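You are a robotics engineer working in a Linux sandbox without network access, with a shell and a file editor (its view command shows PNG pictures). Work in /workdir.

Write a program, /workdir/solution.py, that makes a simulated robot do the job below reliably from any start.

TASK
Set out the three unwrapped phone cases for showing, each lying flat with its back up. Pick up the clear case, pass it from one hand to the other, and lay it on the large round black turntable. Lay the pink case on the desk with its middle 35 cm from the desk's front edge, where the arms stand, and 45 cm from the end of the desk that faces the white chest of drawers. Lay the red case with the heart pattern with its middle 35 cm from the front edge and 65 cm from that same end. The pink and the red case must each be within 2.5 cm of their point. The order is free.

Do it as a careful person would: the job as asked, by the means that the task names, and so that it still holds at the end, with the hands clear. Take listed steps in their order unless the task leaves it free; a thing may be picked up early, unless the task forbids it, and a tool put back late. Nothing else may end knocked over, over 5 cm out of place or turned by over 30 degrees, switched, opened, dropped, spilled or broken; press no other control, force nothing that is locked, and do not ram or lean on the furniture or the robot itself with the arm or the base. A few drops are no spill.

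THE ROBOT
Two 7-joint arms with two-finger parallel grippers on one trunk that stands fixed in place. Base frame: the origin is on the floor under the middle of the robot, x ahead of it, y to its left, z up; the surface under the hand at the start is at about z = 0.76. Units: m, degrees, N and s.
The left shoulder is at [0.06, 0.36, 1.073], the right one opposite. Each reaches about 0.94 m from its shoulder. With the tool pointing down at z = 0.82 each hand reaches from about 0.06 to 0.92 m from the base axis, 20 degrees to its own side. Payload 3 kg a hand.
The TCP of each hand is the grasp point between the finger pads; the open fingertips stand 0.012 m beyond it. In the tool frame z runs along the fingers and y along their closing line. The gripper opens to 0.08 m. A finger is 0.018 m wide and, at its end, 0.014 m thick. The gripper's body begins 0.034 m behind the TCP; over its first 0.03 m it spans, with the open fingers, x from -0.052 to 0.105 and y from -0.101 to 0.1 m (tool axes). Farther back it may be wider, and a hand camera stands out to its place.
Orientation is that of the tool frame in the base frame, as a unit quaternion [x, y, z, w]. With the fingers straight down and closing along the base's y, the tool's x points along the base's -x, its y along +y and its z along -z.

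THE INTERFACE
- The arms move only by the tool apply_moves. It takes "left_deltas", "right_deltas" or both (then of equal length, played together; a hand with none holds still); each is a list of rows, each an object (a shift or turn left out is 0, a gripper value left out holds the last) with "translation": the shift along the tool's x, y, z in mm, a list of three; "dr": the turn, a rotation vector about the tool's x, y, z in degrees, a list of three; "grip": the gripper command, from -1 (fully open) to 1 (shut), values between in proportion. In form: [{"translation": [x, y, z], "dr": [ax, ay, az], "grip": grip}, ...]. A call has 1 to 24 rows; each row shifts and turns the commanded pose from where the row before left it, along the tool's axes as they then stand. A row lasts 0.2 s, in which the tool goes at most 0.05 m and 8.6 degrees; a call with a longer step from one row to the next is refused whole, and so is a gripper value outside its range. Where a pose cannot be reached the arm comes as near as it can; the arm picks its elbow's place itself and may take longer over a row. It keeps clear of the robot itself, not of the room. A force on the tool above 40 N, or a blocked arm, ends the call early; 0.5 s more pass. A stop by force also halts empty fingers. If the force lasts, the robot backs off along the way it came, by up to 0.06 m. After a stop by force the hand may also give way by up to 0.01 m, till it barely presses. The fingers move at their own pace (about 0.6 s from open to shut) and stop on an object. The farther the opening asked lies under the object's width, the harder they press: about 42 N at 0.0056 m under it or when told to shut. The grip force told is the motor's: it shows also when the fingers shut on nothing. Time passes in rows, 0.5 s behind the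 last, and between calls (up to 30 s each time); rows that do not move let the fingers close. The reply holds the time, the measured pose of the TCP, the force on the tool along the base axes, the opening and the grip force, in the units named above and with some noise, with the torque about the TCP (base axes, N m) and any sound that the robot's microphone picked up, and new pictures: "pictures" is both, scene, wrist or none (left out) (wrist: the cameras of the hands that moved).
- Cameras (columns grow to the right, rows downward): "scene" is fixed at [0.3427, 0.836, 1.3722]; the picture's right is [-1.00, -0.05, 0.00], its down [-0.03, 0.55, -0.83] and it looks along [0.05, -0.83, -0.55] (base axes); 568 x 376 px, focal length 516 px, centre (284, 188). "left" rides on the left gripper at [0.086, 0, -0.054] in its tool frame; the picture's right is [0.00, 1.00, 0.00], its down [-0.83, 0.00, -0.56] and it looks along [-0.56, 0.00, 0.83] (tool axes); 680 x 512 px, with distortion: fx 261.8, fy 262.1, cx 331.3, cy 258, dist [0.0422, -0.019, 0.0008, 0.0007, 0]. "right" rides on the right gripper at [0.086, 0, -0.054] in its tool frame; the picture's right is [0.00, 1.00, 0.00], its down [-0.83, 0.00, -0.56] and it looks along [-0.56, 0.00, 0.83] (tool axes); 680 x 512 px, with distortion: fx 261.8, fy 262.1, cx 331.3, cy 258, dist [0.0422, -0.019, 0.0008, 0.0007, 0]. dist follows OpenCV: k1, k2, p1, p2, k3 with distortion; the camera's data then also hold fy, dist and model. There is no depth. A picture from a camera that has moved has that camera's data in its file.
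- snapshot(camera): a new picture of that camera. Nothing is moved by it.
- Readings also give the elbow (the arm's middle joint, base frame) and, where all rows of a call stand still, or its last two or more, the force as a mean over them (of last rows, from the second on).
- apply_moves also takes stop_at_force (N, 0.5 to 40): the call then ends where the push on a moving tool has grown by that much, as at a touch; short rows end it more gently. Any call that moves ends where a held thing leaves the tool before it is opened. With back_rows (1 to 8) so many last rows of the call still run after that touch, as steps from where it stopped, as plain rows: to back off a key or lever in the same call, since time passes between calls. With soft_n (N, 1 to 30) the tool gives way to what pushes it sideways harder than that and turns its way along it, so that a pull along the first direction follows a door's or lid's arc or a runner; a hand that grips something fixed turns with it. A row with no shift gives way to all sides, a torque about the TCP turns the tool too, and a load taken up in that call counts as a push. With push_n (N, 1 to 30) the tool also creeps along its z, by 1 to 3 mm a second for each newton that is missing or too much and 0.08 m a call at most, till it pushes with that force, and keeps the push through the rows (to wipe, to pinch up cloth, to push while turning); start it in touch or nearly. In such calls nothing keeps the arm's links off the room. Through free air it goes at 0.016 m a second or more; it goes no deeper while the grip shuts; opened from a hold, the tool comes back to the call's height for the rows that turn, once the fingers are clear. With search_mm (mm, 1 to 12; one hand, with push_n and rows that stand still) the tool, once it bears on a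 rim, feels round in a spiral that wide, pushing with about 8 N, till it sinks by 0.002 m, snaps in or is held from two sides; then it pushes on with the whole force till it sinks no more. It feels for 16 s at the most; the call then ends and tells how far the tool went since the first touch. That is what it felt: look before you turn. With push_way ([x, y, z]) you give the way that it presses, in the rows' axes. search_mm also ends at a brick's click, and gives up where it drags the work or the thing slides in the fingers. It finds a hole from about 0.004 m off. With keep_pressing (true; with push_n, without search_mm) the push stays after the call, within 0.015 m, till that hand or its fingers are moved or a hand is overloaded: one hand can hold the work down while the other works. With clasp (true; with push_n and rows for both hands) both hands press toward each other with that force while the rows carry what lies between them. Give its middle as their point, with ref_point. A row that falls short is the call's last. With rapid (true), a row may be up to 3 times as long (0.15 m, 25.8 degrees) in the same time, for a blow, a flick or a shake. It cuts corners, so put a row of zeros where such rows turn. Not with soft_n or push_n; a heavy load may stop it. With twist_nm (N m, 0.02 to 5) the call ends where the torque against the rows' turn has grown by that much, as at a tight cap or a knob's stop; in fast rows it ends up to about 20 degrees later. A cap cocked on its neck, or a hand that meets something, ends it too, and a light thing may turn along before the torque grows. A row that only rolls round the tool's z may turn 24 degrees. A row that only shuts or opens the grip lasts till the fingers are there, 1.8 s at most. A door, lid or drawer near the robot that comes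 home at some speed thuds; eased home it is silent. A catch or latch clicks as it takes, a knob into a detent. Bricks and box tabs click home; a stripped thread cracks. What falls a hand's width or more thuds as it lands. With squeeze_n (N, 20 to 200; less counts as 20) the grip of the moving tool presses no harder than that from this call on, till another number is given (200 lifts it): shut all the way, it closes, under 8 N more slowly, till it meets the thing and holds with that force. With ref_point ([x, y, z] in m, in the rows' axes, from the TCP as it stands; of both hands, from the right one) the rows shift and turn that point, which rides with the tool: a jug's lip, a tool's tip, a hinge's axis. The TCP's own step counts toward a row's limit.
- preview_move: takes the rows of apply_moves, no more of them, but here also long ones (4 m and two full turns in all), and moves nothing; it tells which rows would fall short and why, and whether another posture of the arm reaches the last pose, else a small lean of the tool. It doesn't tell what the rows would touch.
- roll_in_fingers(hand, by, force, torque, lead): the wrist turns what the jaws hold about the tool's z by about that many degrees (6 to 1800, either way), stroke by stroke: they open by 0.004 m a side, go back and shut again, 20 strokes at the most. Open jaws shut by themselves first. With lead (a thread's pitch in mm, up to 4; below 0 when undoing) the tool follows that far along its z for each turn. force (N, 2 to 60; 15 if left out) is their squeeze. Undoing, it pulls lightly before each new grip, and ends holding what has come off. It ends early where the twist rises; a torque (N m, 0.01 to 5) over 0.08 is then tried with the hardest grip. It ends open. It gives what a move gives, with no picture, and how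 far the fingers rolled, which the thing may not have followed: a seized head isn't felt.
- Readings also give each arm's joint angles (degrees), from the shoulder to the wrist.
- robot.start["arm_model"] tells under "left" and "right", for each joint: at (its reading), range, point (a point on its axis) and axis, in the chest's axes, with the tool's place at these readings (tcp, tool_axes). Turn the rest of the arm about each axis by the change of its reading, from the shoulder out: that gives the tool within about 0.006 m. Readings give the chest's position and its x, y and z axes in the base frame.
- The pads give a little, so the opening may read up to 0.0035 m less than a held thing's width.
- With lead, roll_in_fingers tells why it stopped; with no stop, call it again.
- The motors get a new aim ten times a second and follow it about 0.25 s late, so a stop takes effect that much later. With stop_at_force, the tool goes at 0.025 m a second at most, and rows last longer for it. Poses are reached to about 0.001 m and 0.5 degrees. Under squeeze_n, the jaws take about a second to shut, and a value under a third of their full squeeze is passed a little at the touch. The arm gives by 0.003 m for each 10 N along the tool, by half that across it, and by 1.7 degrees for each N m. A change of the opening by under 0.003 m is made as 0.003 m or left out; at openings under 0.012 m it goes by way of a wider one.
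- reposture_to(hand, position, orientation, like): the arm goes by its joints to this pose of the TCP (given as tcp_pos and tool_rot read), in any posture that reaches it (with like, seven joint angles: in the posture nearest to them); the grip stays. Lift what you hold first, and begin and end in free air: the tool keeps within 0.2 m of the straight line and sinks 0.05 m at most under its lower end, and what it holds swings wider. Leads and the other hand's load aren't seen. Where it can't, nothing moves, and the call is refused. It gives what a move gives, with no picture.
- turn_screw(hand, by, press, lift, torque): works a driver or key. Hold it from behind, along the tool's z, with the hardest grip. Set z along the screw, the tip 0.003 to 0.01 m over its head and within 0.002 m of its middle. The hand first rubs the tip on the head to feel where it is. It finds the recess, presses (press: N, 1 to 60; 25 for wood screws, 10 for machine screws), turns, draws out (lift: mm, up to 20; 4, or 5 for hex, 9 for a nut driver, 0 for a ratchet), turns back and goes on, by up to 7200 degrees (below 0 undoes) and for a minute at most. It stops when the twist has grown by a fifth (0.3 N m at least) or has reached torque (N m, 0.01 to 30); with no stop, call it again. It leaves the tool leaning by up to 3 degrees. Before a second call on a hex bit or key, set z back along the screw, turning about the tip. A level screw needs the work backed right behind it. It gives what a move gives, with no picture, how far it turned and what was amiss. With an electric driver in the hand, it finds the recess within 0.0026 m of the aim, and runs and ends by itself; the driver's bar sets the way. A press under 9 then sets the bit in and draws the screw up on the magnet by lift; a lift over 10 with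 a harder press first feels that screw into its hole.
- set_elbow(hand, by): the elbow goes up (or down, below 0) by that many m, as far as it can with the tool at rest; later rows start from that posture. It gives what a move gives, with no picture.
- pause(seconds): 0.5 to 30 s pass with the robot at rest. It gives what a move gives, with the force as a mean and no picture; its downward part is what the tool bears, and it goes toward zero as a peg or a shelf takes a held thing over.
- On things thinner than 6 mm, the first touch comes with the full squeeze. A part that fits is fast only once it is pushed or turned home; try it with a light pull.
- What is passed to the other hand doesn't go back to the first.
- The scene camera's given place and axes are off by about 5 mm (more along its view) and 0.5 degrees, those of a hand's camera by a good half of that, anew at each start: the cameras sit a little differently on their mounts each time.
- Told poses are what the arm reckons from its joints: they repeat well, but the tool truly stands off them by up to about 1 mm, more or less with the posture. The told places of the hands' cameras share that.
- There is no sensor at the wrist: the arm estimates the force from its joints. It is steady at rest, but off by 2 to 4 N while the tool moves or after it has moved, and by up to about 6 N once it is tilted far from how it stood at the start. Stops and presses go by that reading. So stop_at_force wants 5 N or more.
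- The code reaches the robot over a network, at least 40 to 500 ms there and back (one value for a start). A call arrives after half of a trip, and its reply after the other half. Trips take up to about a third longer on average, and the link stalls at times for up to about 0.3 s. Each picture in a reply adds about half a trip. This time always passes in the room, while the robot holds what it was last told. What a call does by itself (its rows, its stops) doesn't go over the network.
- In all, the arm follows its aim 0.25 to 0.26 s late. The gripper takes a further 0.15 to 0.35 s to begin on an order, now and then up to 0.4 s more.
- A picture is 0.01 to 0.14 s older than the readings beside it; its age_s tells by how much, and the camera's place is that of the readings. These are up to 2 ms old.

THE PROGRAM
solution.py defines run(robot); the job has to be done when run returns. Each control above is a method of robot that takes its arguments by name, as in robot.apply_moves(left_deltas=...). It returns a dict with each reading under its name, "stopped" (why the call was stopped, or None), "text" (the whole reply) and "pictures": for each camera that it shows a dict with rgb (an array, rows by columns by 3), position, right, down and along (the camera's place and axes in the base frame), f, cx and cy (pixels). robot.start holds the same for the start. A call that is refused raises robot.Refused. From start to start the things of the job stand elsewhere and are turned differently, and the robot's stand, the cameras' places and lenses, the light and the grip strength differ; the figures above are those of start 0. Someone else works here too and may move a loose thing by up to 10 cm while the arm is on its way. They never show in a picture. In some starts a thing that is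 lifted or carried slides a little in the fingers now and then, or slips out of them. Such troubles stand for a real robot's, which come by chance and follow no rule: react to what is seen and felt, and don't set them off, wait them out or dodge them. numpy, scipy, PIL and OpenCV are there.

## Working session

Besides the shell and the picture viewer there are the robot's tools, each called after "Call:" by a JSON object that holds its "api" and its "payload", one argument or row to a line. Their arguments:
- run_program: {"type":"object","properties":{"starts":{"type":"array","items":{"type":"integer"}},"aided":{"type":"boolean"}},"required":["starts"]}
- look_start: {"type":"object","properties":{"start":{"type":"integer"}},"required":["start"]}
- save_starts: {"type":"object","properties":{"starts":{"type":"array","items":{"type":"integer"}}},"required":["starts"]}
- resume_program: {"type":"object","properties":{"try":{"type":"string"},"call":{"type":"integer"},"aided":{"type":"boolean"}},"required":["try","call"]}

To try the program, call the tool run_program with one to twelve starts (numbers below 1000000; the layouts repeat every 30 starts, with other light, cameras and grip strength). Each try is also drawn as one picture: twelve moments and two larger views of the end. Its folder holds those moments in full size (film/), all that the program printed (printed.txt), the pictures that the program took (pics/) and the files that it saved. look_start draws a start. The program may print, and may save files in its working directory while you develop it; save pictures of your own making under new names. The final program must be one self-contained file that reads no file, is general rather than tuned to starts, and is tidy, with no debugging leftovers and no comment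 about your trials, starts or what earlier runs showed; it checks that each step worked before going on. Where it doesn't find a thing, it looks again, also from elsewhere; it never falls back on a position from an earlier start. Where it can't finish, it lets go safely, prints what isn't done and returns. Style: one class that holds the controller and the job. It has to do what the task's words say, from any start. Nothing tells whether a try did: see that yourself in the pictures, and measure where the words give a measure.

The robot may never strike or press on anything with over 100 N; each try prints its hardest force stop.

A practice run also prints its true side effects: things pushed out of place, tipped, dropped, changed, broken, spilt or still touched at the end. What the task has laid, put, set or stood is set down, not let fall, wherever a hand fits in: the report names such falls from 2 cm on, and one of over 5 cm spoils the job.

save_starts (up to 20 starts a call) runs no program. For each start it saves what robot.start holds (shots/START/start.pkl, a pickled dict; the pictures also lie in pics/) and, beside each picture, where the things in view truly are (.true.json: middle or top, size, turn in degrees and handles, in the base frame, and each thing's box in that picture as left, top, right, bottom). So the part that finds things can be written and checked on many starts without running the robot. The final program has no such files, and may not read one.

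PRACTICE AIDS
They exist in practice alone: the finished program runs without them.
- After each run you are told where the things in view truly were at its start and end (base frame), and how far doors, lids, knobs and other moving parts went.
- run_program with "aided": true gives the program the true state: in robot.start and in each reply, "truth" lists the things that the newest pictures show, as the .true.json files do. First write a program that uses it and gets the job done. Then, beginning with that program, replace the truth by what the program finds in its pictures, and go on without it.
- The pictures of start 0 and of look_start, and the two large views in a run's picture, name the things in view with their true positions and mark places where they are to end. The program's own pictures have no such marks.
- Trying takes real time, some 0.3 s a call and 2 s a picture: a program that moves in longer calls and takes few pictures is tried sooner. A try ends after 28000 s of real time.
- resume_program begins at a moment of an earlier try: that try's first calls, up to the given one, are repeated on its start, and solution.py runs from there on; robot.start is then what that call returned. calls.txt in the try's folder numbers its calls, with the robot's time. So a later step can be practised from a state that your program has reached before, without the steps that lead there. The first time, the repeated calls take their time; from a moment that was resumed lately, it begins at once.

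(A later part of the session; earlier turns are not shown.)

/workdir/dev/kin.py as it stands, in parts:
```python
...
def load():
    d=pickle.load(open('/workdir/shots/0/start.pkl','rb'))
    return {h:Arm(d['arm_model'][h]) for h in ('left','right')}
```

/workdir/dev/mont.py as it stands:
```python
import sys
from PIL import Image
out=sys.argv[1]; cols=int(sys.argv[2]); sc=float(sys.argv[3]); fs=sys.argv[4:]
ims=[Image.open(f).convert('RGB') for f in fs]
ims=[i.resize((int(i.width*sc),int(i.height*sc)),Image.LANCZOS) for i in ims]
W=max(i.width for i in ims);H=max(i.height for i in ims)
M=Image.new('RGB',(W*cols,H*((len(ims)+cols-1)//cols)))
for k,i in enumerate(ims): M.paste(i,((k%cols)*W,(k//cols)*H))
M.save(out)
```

Call:
{"api": "run_program", "payload": {
  "starts": [4,5,6,7,8,9,10,11],
  "aided": true
}}

```text
start 4: the program ran to its end; ended at 146 s after 113 calls; force stops 0; side effects: clear argyle phone case was let fall 2 cm into its place; picture: runs/014_start4/film.png
truly, at the start (base frame, m): clear argyle phone case middle [0.33, 0.094, 0.766], turned -90.0 degrees; turntable top [0.76, -0.195, 0.799], turned -90.0 degrees; pink argyle phone case middle [0.348, -0.133, 0.766], turned -90.0 degrees; right side of the desk top [0.59, -0.05, 0.76], turned -90.0 degrees; red heart phone case middle [0.302, 0.197, 0.766], turned -90.0 degrees; desk middle [0.571, 0.45, 0.38], turned -90.0 degrees; turntable power key middle [0.682, -0.195, 0.776], slid to -0.0 (shut 0.0, open 0.002); printer 7 key middle [0.666, -0.358, 0.813], slid to -0.0 (shut 0.0, open 0.002); printer 4 key middle [0.691, -0.358, 0.813], slid to -0.0 (shut 0.0, open 0.002); turntable platter middle [0.76, -0.195, 0.796], turned to -0.0 degrees (shut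 0.0, open 360.0); spray pump middle [0.525, -0.435, 0.891], slid to -0.0 (shut 0.0, open 0.006); microfibre cloth middle [0.544, -0.252, 0.761], its own corners [[0.468, -0.186, 0.761], [0.479, -0.324, 0.761], [0.616, -0.317, 0.761], [0.605, -0.18, 0.761]], 100% lying open; printer 1 key middle [0.716, -0.358, 0.813], slid to -0.0 (shut 0.0, open 0.002); printer 8 key middle [0.666, -0.386, 0.813], slid to -0.0 (shut 0.0, open 0.002); printer 5 key middle [0.691, -0.386, 0.813], slid to -0.0 (shut 0.0, open 0.002); display turntable middle [0.76, -0.195, 0.775], turned -90.0 degrees
truly, at the end (base frame, m): clear argyle phone case middle [0.538, 0.149, 0.766], turned -90.0 degrees; turntable top [0.76, -0.195, 0.799], turned -90.0 degrees; pink argyle phone case middle [0.538, -0.049, 0.766], turned -90.0 degrees; right side of the desk top [0.59, -0.05, 0.76], turned -90.0 degrees; red heart phone case middle [0.286, 0.191, 0.766], turned -87.0 degrees; desk middle [0.571, 0.45, 0.38], turned -90.0 degrees; spray pump middle [0.525, -0.435, 0.891], slid to -0.0 (shut 0.0, open 0.006); microfibre cloth middle [0.544, -0.252, 0.761], its own corners [[0.468, -0.186, 0.761], [0.479, -0.324, 0.761], [0.616, -0.317, 0.761], [0.605, -0.18, 0.761]], 100% lying open; screen cleaner spray middle [0.525, -0.435, 0.819], turned -90.0 degrees; printer 7 key middle [0.666, -0.358, 0.813], slid to -0.0 (shut 0.0, open 0.002); printer 8 key middle [0.666, -0.386, 0.813], slid to -0.0 (shut 0.0, open 0.002); printer 4 key middle [0.691, -0.358, 0.813], slid to -0.0 (shut 0.0, open 0.002); turntable power key middle [0.682, -0.195, 0.776], slid to -0.0 (shut 0.0, open 0.002); printer 9 key middle [0.666, -0.414, 0.813], slid to -0.0 (shut 0.0, open 0.002); printer 5 key middle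 [0.691, -0.386, 0.813], slid to -0.0 (shut 0.0, open 0.002); printer 1 key middle [0.716, -0.358, 0.813], slid to -0.0 (shut 0.0, open 0.002)
truly, parts that move: turntable power key slides from 0 (shut) to 2 (open) mm: -0 at the start, -0 to -0 on the way, -0 at the end; printer 7 key slides from 0 (shut) to 2 (open) mm: -0 at the start, -0 to -0 on the way, -0 at the end; printer 4 key slides from 0 (shut) to 2 (open) mm: -0 at the start, -0 to -0 on the way, -0 at the end; turntable platter turns from 0 (shut) to 360 (open) degrees: -0 at the start, -0 to -0 on the way, -0 at the end; spray pump slides from 0 (shut) to 6 (open) mm: -0 at the start, -0 to -0 on the way, -0 at the end; printer 1 key slides from 0 (shut) to 2 (open) mm: -0 at the start, -0 to -0 on the way, -0 at the end; printer 8 key slides from 0 (shut) to 2 (open) mm: -0 at the start, -0 to -0 on the way, -0 at the end; printer 5 key slides from 0 (shut) to 2 (open) mm: -0 at the start, -0 to -0 on the way, -0 at the end
[102] !! left [0.3727 0.1902 0.798 ] err [ 0.8 -1.3  3.2] 0.4 F [0.5, -2.1, 10.4] q [-1, 12, 20, 154, -118, 11, 44] w 0.0211 None
[111] retry red [0.293, 0.195, 0.766] 2.0 tilt 0 w 0.019 0.019

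start 5: the program ran to its end; ended at 196 s after 145 calls; force stops 0; side effects: none; picture: runs/014_start5/film.png
truly, at the start (base frame, m): clear argyle phone case middle [0.27, 0.105, 0.766], turned -88.0 degrees; turntable top [0.76, -0.195, 0.799], turned -90.0 degrees; pink argyle phone case middle [0.253, -0.105, 0.766], turned -90.0 degrees; right side of the desk top [0.59, -0.05, 0.76], turned -90.0 degrees; red heart phone case middle [0.278, 0.253, 0.766], turned -90.0 degrees; desk middle [0.571, 0.45, 0.38], turned -90.0 degrees; spray pump middle [0.525, -0.435, 0.891], slid to -0.0 (shut 0.0, open 0.006); printer 7 key middle [0.666, -0.358, 0.813], slid to -0.0 (shut 0.0, open 0.002); printer 4 key middle [0.691, -0.358, 0.813], slid to -0.0 (shut 0.0, open 0.002); printer 8 key middle [0.666, -0.386, 0.813], slid to -0.0 (shut 0.0, open 0.002); printer 1 key middle [0.716, -0.358, 0.813], slid to -0.0 (shut 0.0, open 0.002); printer 5 key middle [0.691, -0.386, 0.813], slid to -0.0 (shut 0.0, open 0.002); printer 9 key middle [0.666, -0.414, 0.813], slid to -0.0 (shut 0.0, open 0.002); printer 2 key middle [0.716, -0.386, 0.813], slid to -0.0 (shut 0.0, open 0.002); printer 6 key middle [0.691, -0.414, 0.813], slid to -0.0 (shut 0.0, open 0.002); microfibre cloth middle [0.544, -0.252, 0.761], its own corners [[0.468, -0.186, 0.761], [0.479, -0.324, 0.761], [0.616, -0.317, 0.761], [0.605, -0.18, 0.761]], 100% lying open
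truly, at the end (base frame, m): clear argyle phone case middle [0.762, -0.192, 0.805], turned -50.0 degrees; turntable top [0.76, -0.195, 0.799], turned -90.0 degrees; pink argyle phone case middle [0.539, -0.05, 0.766], turned -90.0 degrees; right side of the desk top [0.59, -0.05, 0.76], turned -90.0 degrees; red heart phone case middle [0.538, 0.149, 0.766], turned -90.0 degrees; desk middle [0.571, 0.45, 0.38], turned -90.0 degrees; spray pump middle [0.525, -0.435, 0.891], slid to -0.0 (shut 0.0, open 0.006); microfibre cloth middle [0.544, -0.252, 0.761], its own corners [[0.468, -0.186, 0.761], [0.479, -0.324, 0.761], [0.616, -0.317, 0.761], [0.605, -0.18, 0.761]], 100% lying open; screen cleaner spray middle [0.525, -0.435, 0.819], turned -90.0 degrees; printer 7 key middle [0.666, -0.358, 0.813], slid to -0.0 (shut 0.0, open 0.002); printer 8 key middle [0.666, -0.386, 0.813], slid to -0.0 (shut 0.0, open 0.002); printer 4 key middle [0.691, -0.358, 0.813], slid to -0.0 (shut 0.0, open 0.002); turntable power key middle [0.682, -0.195, 0.776], slid to -0.0 (shut 0.0, open 0.002); printer 9 key middle [0.666, -0.414, 0.813], slid to -0.0 (shut 0.0, open 0.002); printer 5 key middle [0.691, -0.386, 0.813], slid to -0.0 (shut 0.0, open 0.002); printer 1 key middle [0.716, -0.358, 0.813], slid to -0.0 (shut 0.0, open 0.002)
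truly, parts that move: spray pump slides from 0 (shut) to 6 (open) mm: -0 at the start, -0 to -0 on the way, -0 at the end; printer 7 key slides from 0 (shut) to 2 (open) mm: -0 at the start, -0 to -0 on the way, -0 at the end; printer 4 key slides from 0 (shut) to 2 (open) mm: -0 at the start, -0 to -0 on the way, -0 at the end; printer 8 key slides from 0 (shut) to 2 (open) mm: -0 at the start, -0 to -0 on the way, -0 at the end; printer 1 key slides from 0 (shut) to 2 (open) mm: -0 at the start, -0 to -0 on the way, -0 at the end; printer 5 key slides from 0 (shut) to 2 (open) mm: -0 at the start, -0 to -0 on the way, -0 at the end; printer 9 key slides from 0 (shut) to 2 (open) mm: -0 at the start, -0 to -0 on the way, -0 at the end; printer 2 key slides from 0 (shut) to 2 (open) mm: -0 at the start, -0 to -0 on the way, -0 at the end
[95] !! left [0.3357 0.2464 0.8545] err [-12.2  -1.1  50.7] 12.8 F [-0.6, -2.0, -0.1] q [62, -18, -56, 174, -60, 18, -25] w 0.0222 None
[96] !! left [0.3356 0.247  0.8544] err [-12.3  -0.5  59.6] 12.8 F [-0.6, -1.6, -0.4] q [62, -18, -56, 174, -60, 18, -26] w 0.0222 None
[99] !! left [0.3376 0.2466 0.84  ] err [-10.3  -0.9  55.2] 10.3 F [-0.2, -0.6, 0.3] q [55, -8, -48, 173, -66, 7, -19] w 0.0222 stopped in row 12 (left hand): the arm was blocked (arm near the robot's body); the commande
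[100] !! left [0.3373 0.2467 0.8399] err [9.3 0.1 3.3] 9.6 F [-0.2, -1.0, -0.4] q [51, -8, -44, 173, -65, 7, -20] w 0.0222 stopped in row 2 (left hand): the arm was blocked (arm near the robot's body); the commanded pose
[116] retry red [0.278, 0.253, 0.766] 0.0 tilt 0 w 0.0189 0.0189
[125] !! left [0.3352 0.2474 0.8538] err [-12.7  -0.1  50. ] 12.7 F [0.3, -2.5, -0.1] q [62, -17, -56, 174, -60, 17, -26] w 0.0218 None
[126] !! left [0.3353 0.2473 0.8539] err [-12.6  -0.2  59.1] 12.6 F [0.2, -2.5, -0.1] q [62, -17, -56, 174, -60, 17, -26] w 0.0218 None
[128] !! left [0.3383 0.2471 0.8424] err [-9.6 -0.4 57.6] 10.8 F [1.7, -1.4, -1.8] q [57, -10, -50, 173, -64, 9, -21] w 0.0218 stopped in row 10 (left hand): the arm was blocked (arm near the robot's body); the commanded
[130] !! left [0.3266 0.2475 0.847 ] err [-1.9  0.5  7.7] 20.0 F [-1.0, 0.2, 0.3] q [42, -9, -35, 170, -110, 8, 26] w 0.0218 stopped in row 8 (left hand): the arm was blocked (arm near the robot's body); the commanded po
[143] !! left [0.3285 0.2473 0.8045] err [  0.5   0.3 -80.8] 0.0 F [1.7, 0.6, -0.4] q [10, 2, 4, 174, -32, 1, -44] w 0.0189 None
[143] retry red [0.282, 0.253, 0.766] 0.0 tilt 0 w 0.0189 0.0189
[144] !! left [0.3286 0.2473 0.8058] err [ 1.000e-01  0.000e+00 -1.442e+02] 0.0 F [1.5, 0.6, -1.7] q [6, 2, 8, 174, -32, 2, -44] w 0.0189 None
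[155] !! left [0.3467 0.2467 0.7837] err [ 1.6 -0.7  2.8] 0.4 F [1.9, -4.2, 8.9] q [-76, -28, 118, 162, 81, 25, -125] w 0.0218 None
[160] retry red [0.274, 0.253, 0.766] 0.0 tilt 0 w 0.0189 0.0189

start 6: the program ran to its end; ended at 146 s after 114 calls; force stops 0; side effects: none; picture: runs/014_start6/film.png
truly, at the start (base frame, m): clear argyle phone case middle [0.396, 0.082, 0.766], turned -123.0 degrees; turntable top [0.76, -0.145, 0.799], turned -90.0 degrees; pink argyle phone case middle [0.347, -0.063, 0.766], turned -90.0 degrees; right side of the desk top [0.59, 0.0, 0.76], turned -90.0 degrees; red heart phone case middle [0.329, 0.236, 0.766], turned -90.0 degrees; desk middle [0.571, 0.5, 0.38], turned -90.0 degrees; turntable power key middle [0.682, -0.145, 0.776], slid to -0.0 (shut 0.0, open 0.002); printer 7 key middle [0.666, -0.308, 0.813], slid to -0.0 (shut 0.0, open 0.002); printer 4 key middle [0.691, -0.308, 0.813], slid to -0.0 (shut 0.0, open 0.002); spray pump middle [0.525, -0.385, 0.891], slid to -0.0 (shut 0.0, open 0.006); microfibre cloth middle [0.544, -0.202, 0.761], its own corners [[0.468, -0.136, 0.761], [0.479, -0.274, 0.761], [0.616, -0.267, 0.761], [0.605, -0.13, 0.761]], 100% lying open; turntable platter middle [0.76, -0.145, 0.796], turned to -0.0 degrees (shut 0.0, open 360.0); printer 1 key middle [0.716, -0.308, 0.813], slid to -0.0 (shut 0.0, open 0.002); printer 8 key middle [0.666, -0.336, 0.813], slid to -0.0 (shut 0.0, open 0.002); printer 5 key middle [0.691, -0.336, 0.813], slid to -0.0 (shut 0.0, open 0.002); display turntable middle [0.76, -0.145, 0.775], turned -90.0 degrees
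truly, at the end (base frame, m): clear argyle phone case middle [0.758, -0.149, 0.805], turned -50.0 degrees; turntable top [0.76, -0.145, 0.799], turned -91.0 degrees; pink argyle phone case middle [0.537, 0.0, 0.766], turned -90.0 degrees; right side of the desk top [0.59, 0.0, 0.76], turned -90.0 degrees; red heart phone case middle [0.539, 0.201, 0.766], turned -90.0 degrees; desk middle [0.571, 0.5, 0.38], turned -90.0 degrees; spray pump middle [0.525, -0.385, 0.891], slid to -0.0 (shut 0.0, open 0.006); screen cleaner spray middle [0.525, -0.385, 0.819], turned -90.0 degrees; microfibre cloth middle [0.544, -0.202, 0.761], its own corners [[0.468, -0.136, 0.761], [0.479, -0.274, 0.761], [0.616, -0.267, 0.761], [0.605, -0.13, 0.761]], 100% lying open; printer 7 key middle [0.666, -0.308, 0.813], slid to -0.0 (shut 0.0, open 0.002); printer 8 key middle [0.666, -0.336, 0.813], slid to -0.0 (shut 0.0, open 0.002); printer 4 key middle [0.691, -0.308, 0.813], slid to -0.0 (shut 0.0, open 0.002); printer 9 key middle [0.666, -0.364, 0.813], slid to -0.0 (shut 0.0, open 0.002); printer 5 key middle [0.691, -0.336, 0.813], slid to -0.0 (shut 0.0, open 0.002); printer print key middle [0.666, -0.392, 0.813], slid to -0.0 (shut 0.0, open 0.002); printer 1 key middle [0.716, -0.308, 0.813], slid to -0.0 (shut 0.0, open 0.002)
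truly, parts that move: turntable power key slides from 0 (shut) to 2 (open) mm: -0 at the start, -0 to -0 on the way, -0 at the end; printer 7 key slides from 0 (shut) to 2 (open) mm: -0 at the start, -0 to -0 on the way, -0 at the end; printer 4 key slides from 0 (shut) to 2 (open) mm: -0 at the start, -0 to -0 on the way, -0 at the end; spray pump slides from 0 (shut) to 6 (open) mm: -0 at the start, -0 to -0 on the way, -0 at the end; turntable platter turns from 0 (shut) to 360 (open) degrees: -0 at the start, -0.6 to -0 on the way, -0.6 at the end; printer 1 key slides from 0 (shut) to 2 (open) mm: -0 at the start, -0 to -0 on the way, -0 at the end; printer 8 key slides from 0 (shut) to 2 (open) mm: -0 at the start, -0 to -0 on the way, -0 at the end; printer 5 key slides from 0 (shut) to 2 (open) mm: -0 at the start, -0 to -0 on the way, -0 at the end
[109] !! left [0.3921 0.2298 0.804 ] err [-0.5  0.2  0.5] 0.2 F [1.1, 0.6, -0.3] q [-21, 10, 35, 162, -31, 12, -46] w 0.0 stopped in row 4 (left hand): the held thing left the tool; the commanded pose is now the measured
[112] retry red [0.325, 0.235, 0.766] 0.0 tilt 0 w 0.0191 0.0186

start 7: the program ran to its end; ended at 165 s after 106 calls; force stops 0; side effects: none; picture: runs/014_start7/film.png
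truly, at the start (base frame, m): clear argyle phone case middle [0.429, 0.019, 0.766], turned -77.0 degrees; turntable top [0.81, -0.195, 0.799], turned -90.0 degrees; pink argyle phone case middle [0.447, -0.119, 0.766], turned -90.0 degrees; right side of the desk top [0.64, -0.05, 0.76], turned -90.0 degrees; red heart phone case middle [0.402, 0.155, 0.766], turned -90.0 degrees; desk middle [0.621, 0.45, 0.38], turned -90.0 degrees; spray pump middle [0.575, -0.435, 0.891], slid to -0.0 (shut 0.0, open 0.006); printer 7 key middle [0.716, -0.358, 0.813], slid to -0.0 (shut 0.0, open 0.002); printer 4 key middle [0.741, -0.358, 0.813], slid to -0.0 (shut 0.0, open 0.002); printer 8 key middle [0.716, -0.386, 0.813], slid to -0.0 (shut 0.0, open 0.002); microfibre cloth middle [0.594, -0.252, 0.761], its own corners [[0.518, -0.186, 0.761], [0.529, -0.324, 0.761], [0.666, -0.317, 0.761], [0.655, -0.18, 0.761]], 100% lying open; printer 1 key middle [0.766, -0.358, 0.813], slid to -0.0 (shut 0.0, open 0.002); printer 5 key middle [0.741, -0.386, 0.813], slid to -0.0 (shut 0.0, open 0.002); turntable power key middle [0.732, -0.195, 0.776], slid to -0.0 (shut 0.0, open 0.002); printer 9 key middle [0.716, -0.414, 0.813], slid to -0.0 (shut 0.0, open 0.002); printer 2 key middle [0.766, -0.386, 0.813], slid to -0.0 (shut 0.0, open 0.002)
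truly, at the end (base frame, m): clear argyle phone case middle [0.807, -0.199, 0.805], turned -49.0 degrees; turntable top [0.81, -0.195, 0.799], turned -90.0 degrees; pink argyle phone case middle [0.588, -0.049, 0.766], turned -90.0 degrees; right side of the desk top [0.64, -0.05, 0.76], turned -90.0 degrees; red heart phone case middle [0.588, 0.149, 0.766], turned -90.0 degrees; desk middle [0.621, 0.45, 0.38], turned -90.0 degrees; spray pump middle [0.575, -0.435, 0.891], slid to -0.0 (shut 0.0, open 0.006); microfibre cloth middle [0.594, -0.252, 0.761], its own corners [[0.518, -0.186, 0.761], [0.529, -0.324, 0.761], [0.666, -0.317, 0.761], [0.655, -0.18, 0.761]], 100% lying open; screen cleaner spray middle [0.575, -0.435, 0.819], turned -90.0 degrees; printer 7 key middle [0.716, -0.358, 0.813], slid to -0.0 (shut 0.0, open 0.002); printer 8 key middle [0.716, -0.386, 0.813], slid to -0.0 (shut 0.0, open 0.002); phone middle [0.5, 0.461, 0.765], turned -90.0 degrees; turntable power key middle [0.732, -0.195, 0.776], slid to -0.0 (shut 0.0, open 0.002); printer 4 key middle [0.741, -0.358, 0.813], slid to -0.0 (shut 0.0, open 0.002); printer 9 key middle [0.716, -0.414, 0.813], slid to -0.0 (shut 0.0, open 0.002); printer 5 key middle [0.741, -0.386, 0.813], slid to -0.0 (shut 0.0, open 0.002)
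truly, parts that move: spray pump slides from 0 (shut) to 6 (open) mm: -0 at the start, -0 to -0 on the way, -0 at the end; printer 7 key slides from 0 (shut) to 2 (open) mm: -0 at the start, -0 to -0 on the way, -0 at the end; printer 4 key slides from 0 (shut) to 2 (open) mm: -0 at the start, -0 to -0 on the way, -0 at the end; printer 8 key slides from 0 (shut) to 2 (open) mm: -0 at the start, -0 to -0 on the way, -0 at the end; printer 1 key slides from 0 (shut) to 2 (open) mm: -0 at the start, -0 to -0 on the way, -0 at the end; printer 5 key slides from 0 (shut) to 2 (open) mm: -0 at the start, -0 to -0 on the way, -0 at the end; turntable power key slides from 0 (shut) to 2 (open) mm: -0 at the start, -0 to -0 on the way, -0 at the end; printer 9 key slides from 0 (shut) to 2 (open) mm: -0 at the start, -0 to -0 on the way, -0 at the end
[88] MOVED at near pink [0.434, -0.062, 0.766] -6.0 tilt 0 w 0.0194 0.022

start 8: the program ran to its end; ended at 134 s after 98 calls; force stops 0; side effects: none; picture: runs/014_start8/film.png
truly, at the start (base frame, m): clear argyle phone case middle [0.279, 0.027, 0.766], turned -91.0 degrees; turntable top [0.76, -0.195, 0.799], turned -90.0 degrees; pink argyle phone case middle [0.309, -0.177, 0.766], turned -90.0 degrees; right side of the desk top [0.59, -0.05, 0.76], turned -90.0 degrees; red heart phone case middle [0.266, 0.15, 0.766], turned -90.0 degrees; desk middle [0.571, 0.45, 0.38], turned -90.0 degrees; spray pump middle [0.525, -0.435, 0.891], slid to -0.0 (shut 0.0, open 0.006); printer 7 key middle [0.666, -0.358, 0.813], slid to -0.0 (shut 0.0, open 0.002); printer 8 key middle [0.666, -0.386, 0.813], slid to -0.0 (shut 0.0, open 0.002); red flower phone case middle [0.716, 0.308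, 0.767], turned -84.0 degrees; red flower case bag middle [0.713, 0.307, 0.767]; printer 9 key middle [0.666, -0.414, 0.813], slid to -0.0 (shut 0.0, open 0.002); printer 4 key middle [0.691, -0.358, 0.813], slid to -0.0 (shut 0.0, open 0.002); printer 5 key middle [0.691, -0.386, 0.813], slid to -0.0 (shut 0.0, open 0.002); screen cleaner spray middle [0.525, -0.435, 0.819], turned -90.0 degrees; printer print key middle [0.666, -0.442, 0.813], slid to -0.0 (shut 0.0, open 0.002)
truly, at the end (base frame, m): clear argyle phone case middle [0.757, -0.199, 0.805], turned -49.0 degrees; turntable top [0.76, -0.195, 0.799], turned -90.0 degrees; pink argyle phone case middle [0.538, -0.049, 0.766], turned -90.0 degrees; right side of the desk top [0.59, -0.05, 0.76], turned -90.0 degrees; red heart phone case middle [0.539, 0.15, 0.766], turned -90.0 degrees; desk middle [0.571, 0.45, 0.38], turned -90.0 degrees; spray pump middle [0.525, -0.435, 0.891], slid to -0.0 (shut 0.0, open 0.006); microfibre cloth middle [0.544, -0.252, 0.761], its own corners [[0.468, -0.186, 0.761], [0.479, -0.324, 0.761], [0.616, -0.317, 0.761], [0.605, -0.18, 0.761]], 100% lying open; screen cleaner spray middle [0.525, -0.435, 0.819], turned -90.0 degrees; printer 7 key middle [0.666, -0.358, 0.813], slid to -0.0 (shut 0.0, open 0.002); printer 8 key middle [0.666, -0.386, 0.813], slid to -0.0 (shut 0.0, open 0.002); printer 4 key middle [0.691, -0.358, 0.813], slid to -0.0 (shut 0.0, open 0.002); turntable power key middle [0.682, -0.195, 0.776], slid to -0.0 (shut 0.0, open 0.002); printer 9 key middle [0.666, -0.414, 0.813], slid to -0.0 (shut 0.0, open 0.002); printer 5 key middle [0.691, -0.386, 0.813], slid to -0.0 (shut 0.0, open 0.002); printer 1 key middle [0.716, -0.358, 0.813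], slid to -0.0 (shut 0.0, open 0.002)
truly, parts that move: spray pump slides from 0 (shut) to 6 (open) mm: -0 at the start, -0 to -0 on the way, -0 at the end; printer 7 key slides from 0 (shut) to 2 (open) mm: -0 at the start, -0 to -0 on the way, -0 at the end; printer 8 key slides from 0 (shut) to 2 (open) mm: -0 at the start, -0 to -0 on the way, -0 at the end; printer 9 key slides from 0 (shut) to 2 (open) mm: -0 at the start, -0 to -0 on the way, -0 at the end; printer 4 key slides from 0 (shut) to 2 (open) mm: -0 at the start, -0 to -0 on the way, -0 at the end; printer 5 key slides from 0 (shut) to 2 (open) mm: -0 at the start, -0 to -0 on the way, -0 at the end; printer print key slides from 0 (shut) to 2 (open) mm: -0 at the start, -0 to -0 on the way, -0 at the end; printer 6 key slides from 0 (shut) to 2 (open) mm: -0 at the start, -0 to -0 on the way, -0 at the end

start 9: the program ran to its end; ended at 132 s after 98 calls; force stops 0; side effects: none; picture: runs/014_start9/film.png
truly, at the start (base frame, m): clear argyle phone case middle [0.38, 0.153, 0.766], turned -90.0 degrees; turntable top [0.81, -0.195, 0.799], turned -90.0 degrees; pink argyle phone case middle [0.324, -0.074, 0.766], turned -90.0 degrees; right side of the desk top [0.64, -0.05, 0.76], turned -90.0 degrees; red heart phone case middle [0.335, 0.265, 0.766], turned -90.0 degrees; desk middle [0.621, 0.45, 0.38], turned -90.0 degrees; turntable power key middle [0.732, -0.195, 0.776], slid to -0.0 (shut 0.0, open 0.002); microfibre cloth middle [0.594, -0.252, 0.761], its own corners [[0.518, -0.186, 0.761], [0.529, -0.324, 0.761], [0.666, -0.317, 0.761], [0.655, -0.18, 0.761]], 100% lying open; turntable platter middle [0.81, -0.195, 0.796], turned to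 -0.0 degrees (shut 0.0, open 360.0); display turntable middle [0.81, -0.195, 0.775], turned -90.0 degrees; printer 7 key middle [0.716, -0.358, 0.813], slid to -0.0 (shut 0.0, open 0.002); red flower phone case middle [0.766, 0.308, 0.767], turned -84.0 degrees; printer 4 key middle [0.741, -0.358, 0.813], slid to -0.0 (shut 0.0, open 0.002); red flower case bag middle [0.763, 0.307, 0.767]; spray pump middle [0.575, -0.435, 0.891], slid to -0.0 (shut 0.0, open 0.006); printer 8 key middle [0.716, -0.386, 0.813], slid to -0.0 (shut 0.0, open 0.002)
truly, at the end (base frame, m): clear argyle phone case middle [0.807, -0.199, 0.805], turned -49.0 degrees; turntable top [0.81, -0.195, 0.799], turned -90.0 degrees; pink argyle phone case middle [0.588, -0.05, 0.766], turned -89.0 degrees; right side of the desk top [0.64, -0.05, 0.76], turned -90.0 degrees; red heart phone case middle [0.588, 0.15, 0.766], turned -90.0 degrees; desk middle [0.621, 0.45, 0.38], turned -90.0 degrees; spray pump middle [0.575, -0.435, 0.891], slid to -0.0 (shut 0.0, open 0.006); microfibre cloth middle [0.594, -0.252, 0.761], its own corners [[0.518, -0.186, 0.761], [0.529, -0.324, 0.761], [0.666, -0.317, 0.761], [0.655, -0.18, 0.761]], 100% lying open; screen cleaner spray middle [0.575, -0.435, 0.819], turned -90.0 degrees; printer 7 key middle [0.716, -0.358, 0.813], slid to -0.0 (shut 0.0, open 0.002); printer 8 key middle [0.716, -0.386, 0.813], slid to -0.0 (shut 0.0, open 0.002); turntable power key middle [0.732, -0.195, 0.776], slid to -0.0 (shut 0.0, open 0.002); printer 4 key middle [0.741, -0.358, 0.813], slid to -0.0 (shut 0.0, open 0.002); printer 9 key middle [0.716, -0.414, 0.813], slid to -0.0 (shut 0.0, open 0.002); printer 5 key middle [0.741, -0.386, 0.813], slid to -0.0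 (shut 0.0, open 0.002); printer 1 key middle [0.766, -0.358, 0.813], slid to -0.0 (shut 0.0, open 0.002)
truly, parts that move: turntable power key slides from 0 (shut) to 2 (open) mm: -0 at the start, -0 to -0 on the way, -0 at the end; turntable platter turns from 0 (shut) to 360 (open) degrees: -0 at the start, -0 to -0 on the way, 0 at the end; printer 7 key slides from 0 (shut) to 2 (open) mm: -0 at the start, -0 to -0 on the way, -0 at the end; printer 4 key slides from 0 (shut) to 2 (open) mm: -0 at the start, -0 to -0 on the way, -0 at the end; spray pump slides from 0 (shut) to 6 (open) mm: -0 at the start, -0 to -0 on the way, -0 at the end; printer 8 key slides from 0 (shut) to 2 (open) mm: -0 at the start, -0 to -0 on the way, -0 at the end; printer 1 key slides from 0 (shut) to 2 (open) mm: -0 at the start, -0 to -0 on the way, -0 at the end; printer 5 key slides from 0 (shut) to 2 (open) mm: -0 at the start, -0 to -0 on the way, -0 at the end

start 10: the program ran to its end; ended at 135 s after 100 calls; force stops 0; side effects: none; picture: runs/014_start10/film.png
truly, at the start (base frame, m): clear argyle phone case middle [0.258, -0.042, 0.766], turned 16.0 degrees; turntable top [0.76, -0.195, 0.799], turned -90.0 degrees; pink argyle phone case middle [0.252, -0.236, 0.766], turned -90.0 degrees; right side of the desk top [0.59, -0.05, 0.76], turned -90.0 degrees; red heart phone case middle [0.268, 0.114, 0.766], turned -90.0 degrees; desk middle [0.571, 0.45, 0.38], turned -90.0 degrees; spray pump middle [0.525, -0.435, 0.891], slid to -0.0 (shut 0.0, open 0.006); screen cleaner spray middle [0.525, -0.435, 0.819], turned -90.0 degrees; printer 7 key middle [0.666, -0.358, 0.813], slid to -0.0 (shut 0.0, open 0.002); printer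 8 key middle [0.666, -0.386, 0.813], slid to -0.0 (shut 0.0, open 0.002); printer 9 key middle [0.666, -0.414, 0.813], slid to -0.0 (shut 0.0, open 0.002); printer 4 key middle [0.691, -0.358, 0.813], slid to -0.0 (shut 0.0, open 0.002); printer 5 key middle [0.691, -0.386, 0.813], slid to -0.0 (shut 0.0, open 0.002); printer print key middle [0.666, -0.442, 0.813], slid to -0.0 (shut 0.0, open 0.002); printer 6 key middle [0.691, -0.414, 0.813], slid to -0.0 (shut 0.0, open 0.002); printer 1 key middle [0.716, -0.358, 0.813], slid to -0.0 (shut 0.0, open 0.002)
truly, at the end (base frame, m): clear argyle phone case middle [0.757, -0.199, 0.805], turned -49.0 degrees; turntable top [0.76, -0.195, 0.799], turned -90.0 degrees; pink argyle phone case middle [0.538, -0.05, 0.766], turned -90.0 degrees; right side of the desk top [0.59, -0.05, 0.76], turned -90.0 degrees; red heart phone case middle [0.539, 0.149, 0.766], turned -90.0 degrees; desk middle [0.571, 0.45, 0.38], turned -90.0 degrees; spray pump middle [0.525, -0.435, 0.891], slid to -0.0 (shut 0.0, open 0.006); microfibre cloth middle [0.544, -0.252, 0.761], its own corners [[0.468, -0.186, 0.761], [0.479, -0.324, 0.761], [0.616, -0.317, 0.761], [0.605, -0.18, 0.761]], 100% lying open; screen cleaner spray middle [0.525, -0.435, 0.819], turned -90.0 degrees; printer 7 key middle [0.666, -0.358, 0.813], slid to -0.0 (shut 0.0, open 0.002); printer 8 key middle [0.666, -0.386, 0.813], slid to -0.0 (shut 0.0, open 0.002); printer 4 key middle [0.691, -0.358, 0.813], slid to -0.0 (shut 0.0, open 0.002); turntable power key middle [0.682, -0.195, 0.776], slid to -0.0 (shut 0.0, open 0.002); phone middle [0.364, 0.4, 0.765], turned -90.0 degrees; printer 9 key middle [0.666, -0.414, 0.813], slid to -0.0 (shut 0.0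, open 0.002); printer 5 key middle [0.691, -0.386, 0.813], slid to -0.0 (shut 0.0, open 0.002)
truly, parts that move: spray pump slides from 0 (shut) to 6 (open) mm: -0 at the start, -0 to -0 on the way, -0 at the end; printer 7 key slides from 0 (shut) to 2 (open) mm: -0 at the start, -0 to -0 on the way, -0 at the end; printer 8 key slides from 0 (shut) to 2 (open) mm: -0 at the start, -0 to -0 on the way, -0 at the end; printer 9 key slides from 0 (shut) to 2 (open) mm: -0 at the start, -0 to -0 on the way, -0 at the end; printer 4 key slides from 0 (shut) to 2 (open) mm: -0 at the start, -0 to -0 on the way, -0 at the end; printer 5 key slides from 0 (shut) to 2 (open) mm: -0 at the start, -0 to -0 on the way, -0 at the end; printer print key slides from 0 (shut) to 2 (open) mm: -0 at the start, -0 to -0 on the way, -0 at the end; printer 6 key slides from 0 (shut) to 2 (open) mm: -0 at the start, -0 to -0 on the way, -0 at the end
[73] !! unreachable pink right 1 45 [58, -51, -41, 174, -38, 56, -37]
[80] !! right [ 0.3093 -0.2418  0.8585] err [-12.6  -0.3  54.7] 14.3 F [-2.0, -2.2, -0.3] q [-29, -72, 90, 174, 90, 67, 66] w 0.0218 None

start 11: the program ran to its end; ended at 136 s after 111 calls; force stops 0; side effects: case clear was dropped, not set down; clear argyle phone case was let fall 25 cm into its place; picture: runs/014_start11/film.png
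truly, at the start (base frame, m): clear argyle phone case middle [0.416, 0.064, 0.766], turned 80.0 degrees; turntable top [0.81, -0.195, 0.799], turned -90.0 degrees; pink argyle phone case middle [0.385, -0.071, 0.766], turned -90.0 degrees; right side of the desk top [0.64, -0.05, 0.76], turned -90.0 degrees; red heart phone case middle [0.456, 0.183, 0.766], turned -90.0 degrees; desk middle [0.621, 0.45, 0.38], turned -90.0 degrees; spray pump middle [0.575, -0.435, 0.891], slid to -0.0 (shut 0.0, open 0.006); microfibre cloth middle [0.594, -0.252, 0.761], its own corners [[0.518, -0.186, 0.761], [0.529, -0.324, 0.761], [0.666, -0.317, 0.761], [0.655, -0.18, 0.761]], 100% lying open; printer 7 key middle [0.716, -0.358, 0.813], slid to -0.0 (shut 0.0, open 0.002); turntable power key middle [0.732, -0.195, 0.776], slid to -0.0 (shut 0.0, open 0.002); printer 4 key middle [0.741, -0.358, 0.813], slid to -0.0 (shut 0.0, open 0.002); volume up key middle [0.543, 0.471, 0.764], slid to -0.0 (shut 0.0, open 0.001); volume down key middle [0.531, 0.471, 0.764], slid to -0.0 (shut 0.0, open 0.001); printer 8 key middle [0.716, -0.386, 0.813], slid to -0.0 (shut 0.0, open 0.002); screen cleaner spray middle [0.575, -0.435, 0.819], turned -90.0 degrees; red flower phone case middle [0.766, 0.308, 0.767], turned -84.0 degrees
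truly, at the end (base frame, m): clear argyle phone case middle [0.697, 0.163, 0.766], turned 158.0 degrees; turntable top [0.81, -0.195, 0.799], turned -90.0 degrees; pink argyle phone case middle [0.588, -0.049, 0.766], turned -90.0 degrees; right side of the desk top [0.64, -0.05, 0.76], turned -90.0 degrees; red heart phone case middle [0.589, 0.151, 0.772], turned -91.0 degrees; desk middle [0.621, 0.45, 0.38], turned -90.0 degrees; spray pump middle [0.575, -0.435, 0.891], slid to -0.0 (shut 0.0, open 0.006); microfibre cloth middle [0.594, -0.252, 0.761], its own corners [[0.518, -0.186, 0.761], [0.529, -0.324, 0.761], [0.666, -0.317, 0.761], [0.655, -0.18, 0.761]], 100% lying open; screen cleaner spray middle [0.575, -0.435, 0.819], turned -90.0 degrees; printer 7 key middle [0.716, -0.358, 0.813], slid to -0.0 (shut 0.0, open 0.002); printer 8 key middle [0.716, -0.386, 0.813], slid to -0.0 (shut 0.0, open 0.002); turntable power key middle [0.732, -0.195, 0.776], slid to -0.0 (shut 0.0, open 0.002); printer 4 key middle [0.741, -0.358, 0.813], slid to -0.0 (shut 0.0, open 0.002); printer 9 key middle [0.716, -0.414, 0.813], slid to -0.0 (shut 0.0, open 0.002); printer 5 key middle [0.741, -0.386, 0.813], slid to -0.0 (shut 0.0, open 0.002); printer 1 key middle [0.766, -0.358, 0.813], slid to -0.0 (shut 0.0, open 0.002)
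truly, parts that move: spray pump slides from 0 (shut) to 6 (open) mm: -0 at the start, -0 to -0 on the way, -0 at the end; printer 7 key slides from 0 (shut) to 2 (open) mm: -0 at the start, -0 to -0 on the way, -0 at the end; turntable power key slides from 0 (shut) to 2 (open) mm: -0 at the start, -0 to -0 on the way, -0 at the end; printer 4 key slides from 0 (shut) to 2 (open) mm: -0 at the start, -0 to -0 on the way, -0 at the end; volume up key slides from 0 (shut) to 1 (open) mm: -0 at the start, -0 to -0 on the way, -0 at the end; volume down key slides from 0 (shut) to 1 (open) mm: -0 at the start, -0 to -0 on the way, -0 at the end; printer 8 key slides from 0 (shut) to 2 (open) mm: -0 at the start, -0 to -0 on the way, -0 at the end; printer 1 key slides from 0 (shut) to 2 (open) mm: -0 at the start, -0 to -0 on the way, -0 at the end
[15] MOVED at near clear [0.366, 0.05, 0.766] 169.0 tilt 0 w 0.0226 0.08
[19] MOVED at hover clear [0.333, 0.041, 0.766] 168.0 tilt 0 w 0.0226 0.08
```

```bash
cd /workdir && for s in 4 11 6; do echo == $s; cut -c1-170 runs/014_start$s/log.txt; done; for s in 5 7 8 9 10; do echo == $s; grep -E "present|passed|over|held|pick" runs/014_start$s/log.txt | cut -c1-120; done
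```

```text
== 4
[12] plan clear left -1 45 [40, -11, 0, 151, 0, 40, -50]
[24] pick clear depth 3.6 tip 0.7623 True w 0.0133 q [19, 21, 16, 148, -25, 14, -32]
[29] present clear [0.52, 0.016, 0.875] 90.0 tilt 51 w 0.0109 0.0799
[40] passed 0.0 clear [0.51, 0.053, 0.935] 72.0 tilt 34 w 0.019 0.0
[46] over clear [0.508, 0.174, 1.028] 35.0 tilt 36 w 0.019 0.0
[63] laid clear [0.508, 0.174, 1.028] 35.0 tilt 35 w 0.019 0.0799
[70] plan pink right 1 45 [32, -14, 1, 154, 0, 40, -57]
[82] pick pink depth 4.1 tip 0.7621 True w 0.0133 q [10, 20, 16, 150, -27, 12, -38]
[86] held pink [0.541, -0.05, 0.8] 0.0 tilt 3 w 0.019 0.0133
[92] laid pink [0.538, -0.049, 0.766] 0.0 tilt 0 w 0.019 0.019
[97] plan red left -1 45 [30, -26, 0, 165, 0, 41, -60]
[102] !! left [0.3727 0.1902 0.798 ] err [ 0.8 -1.3  3.2] 0.4 F [0.5, -2.1, 10.4] q [-1, 12, 20, 154, -118, 11, 44] w 0.0211 None
[108] pick red depth -6.6 tip 0.7809 False w 0.0 q [-12, 12, 31, 161, -38, 10, -33]
[111] retry red [0.293, 0.195, 0.766] 2.0 tilt 0 w 0.019 0.019
[114] plan red left -1 45 [31, -28, 0, 166, 0, 41, -57]
[125] pick red depth -3.5 tip 0.7723 False w 0.0133 q [-10, 14, 28, 161, -49, 9, -23]
[128] held red [0.286, 0.191, 0.766] 3.0 tilt 0 w 0.0133 0.019
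[135] laid red [0.286, 0.191, 0.766] 3.0 tilt 0 w 0.0187 0.019
== 11
[12] plan clear left 1 45 [40, -12, 3, 151, 0, 40, -58]
[15] MOVED at near clear [0.366, 0.05, 0.766] 169.0 tilt 0 w 0.0226 0.08
[18] plan clear left 1 45 [48, -16, 1, 156, 0, 40, -52]
[19] MOVED at hover clear [0.333, 0.041, 0.766] 168.0 tilt 0 w 0.0226 0.08
[21] plan clear left 1 45 [52, -18, 1, 158, 0, 40, -49]
[32] pick clear depth 3.6 tip 0.7619 True w 0.013 q [61, 15, -4, 159, 11, 6, -56]
[37] present clear [0.57, 0.019, 0.876] 90.0 tilt 51 w 0.0107 0.08
[49] passed 0.0 clear [0.565, 0.053, 0.934] 51.0 tilt 70 w 0.0188 0.0
[57] over clear [0.697, 0.163, 0.766] 248.0 tilt 0 w 0.0188 0.0
[72] laid clear [0.697, 0.163, 0.766] 248.0 tilt 0 w 0.0188 0.08
[80] plan pink right 1 45 [31, -3, 6, 142, 0, 41, -53]
[91] pick pink depth 3.7 tip 0.7613 True w 0.013 q [20, 26, 13, 139, -20, 17, -40]
[94] held pink [0.589, -0.049, 0.799] 0.0 tilt 3 w 0.0188 0.013
[100] laid pink [0.588, -0.049, 0.766] 0.0 tilt 0 w 0.0188 0.0191
[106] plan red left -1 45 [11, -1, 11, 139, 0, 42, -68]
[117] pick red depth 4.0 tip 0.7621 True w 0.013 q [1, 27, 17, 136, -23, 20, -51]
[120] held red [0.595, 0.149, 0.819] 0.0 tilt 23 w 0.0107 0.0191
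[125] laid red [0.589, 0.151, 0.772] -1.0 tilt 5 w 0.0188 0.0191
== 6
[12] plan clear left -1 45 [20, 0, 19, 138, 0, 42, -84]
[24] pick clear depth 3.2 tip 0.762 True w 0.0133 q [17, 28, 18, 135, -26, 20, -65]
[30] present clear [0.521, 0.004, 0.859] 90.0 tilt 32 w 0.013 0.08
[42] passed 0.011 clear [0.521, 0.004, 0.858] 89.0 tilt 29 w 0.0191 0.011
[47] over clear [0.758, -0.148, 0.863] 40.0 tilt 30 w 0.0191 0.0107
[62] laid clear [0.758, -0.149, 0.805] 40.0 tilt 0 w 0.0191 0.08
[70] plan pink right 1 45 [38, -6, 4, 146, 0, 41, -50]
[82] pick pink depth 3.6 tip 0.7611 True w 0.0133 q [21, 24, 14, 143, -24, 14, -33]
[85] held pink [0.541, 0.0, 0.803] 0.0 tilt 6 w 0.0191 0.0128
[91] laid pink [0.537, 0.0, 0.766] 0.0 tilt 0 w 0.0191 0.0186
[97] plan red left -1 45 [21, -25, 1, 164, 0, 41, -68]
[108] pick red depth 3.1 tip 0.7614 True w 0.0133 q [-10, 17, 20, 158, -47, 8, -34]
[109] !! left [0.3921 0.2298 0.804 ] err [-0.5  0.2  0.5] 0.2 F [1.1, 0.6, -0.3] q [-21, 10, 35, 162, -31, 12, -46] w 0.0 stopped in row 4 (left hand): the held thing lef
[112] retry red [0.325, 0.235, 0.766] 0.0 tilt 0 w 0.0191 0.0186
[115] plan red left -1 45 [23, -25, -1, 164, -1, 41, -67]
[126] pick red depth 3.7 tip 0.7617 True w 0.0133 q [-10, 17, 21, 158, -48, 8, -33]
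[130] held red [0.54, 0.201, 0.799] 0.0 tilt 5 w 0.0128 0.0186
[135] laid red [0.539, 0.201, 0.766] 0.0 tilt 0 w 0.0186 0.0186
== 5
[22] pick clear depth 3.5 tip 0.7615 True w 0.0133 q [17, 18, 18, 156, -38, 9, -16]
[27] present clear [0.521, 0.003, 0.857] 90.0 tilt 30 w 0.0133 0.0799
[38] passed 0.0107 clear [0.52, 0.003, 0.858] 89.0 tilt 29 w 0.0192 0.0107
[44] over clear [0.76, -0.195, 0.867] 42.0 tilt 28 w 0.0192 0.0107
[78] pick pink depth 3.7 tip 0.762 True w 0.0133 q [16, 17, 18, 158, -43, 8, -14]
[82] held pink [0.541, -0.049, 0.801] 0.0 tilt 5 w 0.0192 0.0126
[110] pick red depth -51.9 tip 0.7728 False w 0.0 q [29, 8, -12, 172, -25, -2, -48]
[141] pick red depth -54.6 tip 0.7731 False w 0.0 q [24, 10, -15, 169, -57, -3, -24]
[157] pick red depth 3.8 tip 0.7721 False w 0.0 q [-75, -28, 118, 162, 81, 25, -125]
[175] pick red depth 3.4 tip 0.7616 True w 0.0133 q [-73, -33, 118, 162, 88, 29, -128]
[179] held red [0.541, 0.149, 0.798] 0.0 tilt 2 w 0.0133 0.0189
== 7
[30] pick clear depth 3.4 tip 0.7607 True w 0.0137 q [29, 31, 7, 126, -10, 23, -33]
[35] present clear [0.572, 0.003, 0.856] 90.0 tilt 28 w 0.0137 0.0802
[49] passed 0.011 clear [0.572, 0.004, 0.859] 90.0 tilt 28 w 0.0194 0.011
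[57] over clear [0.811, -0.196, 0.866] 42.0 tilt 28 w 0.0194 0.011
[109] pick pink depth 3.5 tip 0.7612 True w 0.0137 q [22, 29, 9, 131, -12, 21, -42]
[112] held pink [0.59, -0.05, 0.796] 0.0 tilt 0 w 0.0194 0.0137
[140] pick red depth 3.7 tip 0.7619 True w 0.0137 q [7, 24, 16, 143, -25, 15, -44]
[144] held red [0.59, 0.15, 0.796] 0.0 tilt 0 w 0.0137 0.0186
== 8
[25] pick clear depth 3.5 tip 0.7622 True w 0.0134 q [33, 22, 14, 146, -23, 14, -23]
[30] present clear [0.521, 0.004, 0.856] 90.0 tilt 29 w 0.0134 0.0801
[42] passed 0.0111 clear [0.521, 0.005, 0.858] 90.0 tilt 28 w 0.0194 0.0111
[48] over clear [0.761, -0.197, 0.868] 42.0 tilt 27 w 0.0194 0.0111
[85] pick pink depth 3.5 tip 0.7623 True w 0.0134 q [3, 17, 17, 159, -40, 7, -31]
[89] held pink [0.54, -0.047, 0.796] 0.0 tilt 0 w 0.0194 0.0134
[113] pick red depth 3.7 tip 0.7622 True w 0.0134 q [5, 16, 21, 160, -50, 8, -14]
[117] held red [0.541, 0.149, 0.79] 0.0 tilt 3 w 0.0138 0.0185
== 9
[24] pick clear depth 3.6 tip 0.7616 True w 0.0136 q [6, 22, 17, 146, -28, 14, -41]
[30] present clear [0.572, 0.003, 0.856] 90.0 tilt 28 w 0.0134 0.0799
[41] passed 0.0111 clear [0.572, 0.003, 0.858] 90.0 tilt 29 w 0.0195 0.0112
[47] over clear [0.81, -0.197, 0.866] 42.0 tilt 28 w 0.0195 0.0111
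[81] pick pink depth 3.4 tip 0.7614 True w 0.0136 q [20, 22, 15, 147, -25, 13, -31]
[85] held pink [0.59, -0.047, 0.797] 0.0 tilt 0 w 0.0195 0.0136
[110] pick red depth 3.8 tip 0.7609 True w 0.0134 q [-88, -35, 122, 154, 80, 29, -129]
[114] held red [0.591, 0.153, 0.787] 0.0 tilt 4 w 0.0139 0.0185
== 10
[25] pick clear depth 4.4 tip 0.7614 True w 0.0135 q [57, 17, 3, 156, -6, 7, -98]
[30] present clear [0.52, 0.003, 0.859] 90.0 tilt 31 w 0.0133 0.0801
[41] passed 0.0112 clear [0.52, 0.003, 0.859] 90.0 tilt 28 w 0.0192 0.0112
[49] over clear [0.76, -0.196, 0.868] 41.0 tilt 28 w 0.0192 0.0112
[88] pick pink depth 3.6 tip 0.7613 True w 0.0135 q [-53, -56, 110, 165, 99, 52, 55]
[93] held pink [0.541, -0.051, 0.797] 0.0 tilt 0 w 0.0192 0.0135
[116] pick red depth 4.1 tip 0.7621 True w 0.0135 q [15, 17, 18, 157, -41, 8, -17]
[120] held red [0.541, 0.149, 0.787] 0.0 tilt 4 w 0.014 0.0185
```

```bash
cd /workdir && sed -n 1,45p runs/014_start4/calls.txt | cut -c1-150; ls runs/014_start4/pics | tr '\n' ' '
```

```text
1 2.0 s reposture_to
2 2.9 s apply_moves
3 4.7 s reposture_to
4 5.6 s apply_moves
5 5.7 s snapshot
6 5.9 s snapshot
7 7.8 s reposture_to
8 8.0 s snapshot
9 9.4 s reposture_to
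10 11.8 s reposture_to
11 11.9 s preview_move
12 13.5 s apply_moves
13 13.6 s snapshot
14 15.3 s apply_moves
15 15.5 s snapshot
16 16.4 s apply_moves
17 18.4 s apply_moves
18 21.1 s apply_moves
19 22.7 s apply_moves
20 24.0 s apply_moves
21 25.4 s apply_moves
22 29.2 s apply_moves
23 29.4 s snapshot
24 32.1 s reposture_to
25 33.3 s apply_moves
26 33.4 s snapshot
27 35.3 s apply_moves
28 36.5 s apply_moves
29 37.8 s apply_moves
30 39.2 s apply_moves
31 40.2 s apply_moves
32 40.4 s snapshot
33 41.5 s apply_moves
34 43.6 s reposture_to
35 43.8 s snapshot
36 46.5 s apply_moves
37 46.6 s snapshot
38 48.1 s apply_moves
39 49.3 s apply_moves
40 50.8 s apply_moves
41 53.2 s apply_moves
42 54.9 s apply_moves
43 58.3 s apply_moves
44 59.5 s apply_moves
45 60.6 s apply_moves
000_left.json 000_left.png 000_right.json 000_right.png 000_scene.json 000_scene.png 006_left.json 006_left.png 007_right.json 007_right.png 009_right.json 009_right.png 015_left.json 015_left.png 017_left.json 017_left.png 028_left.json 028_left.png 031_right.json 031_right.png 038_left.json 038_left.png 042_left.json 042_left.png 045_right.json 045_right.png 058_right.json 058_right.png 066_right.json 066_right.png 068_right.json 068_right.png 078_right.json 078_right.png 084_right.json 084_right.png 092_left.json 092_left.png 094_left.json 094_left.png 103_left.json 103_left.png 109_left.json 109_left.png 111_left.json 111_left.png 121_left.json 121_left.png 127_left.json 127_left.png 135_left.json 135_left.png 136_right.json 136_right.png 
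```

```bash
cd /workdir && python3 - <<'E'
import pickle
from PIL import Image
fs=[]
for s in (4,8):
    S=pickle.load(open(f'runs/014_start{s}/shots.pkl','rb'))
    for x in S:
        if x['tag'] in ('present','facing','passed'):
            f=f'/tmp/{s}_{x["tag"]}.png'; Image.fromarray(x['pic']['rgb']).save(f); fs.append(f)
import os; os.system('python3 dev/mont.py dev/o.png 3 1 '+' '.join(fs))
E
```

```text
(no output)
```

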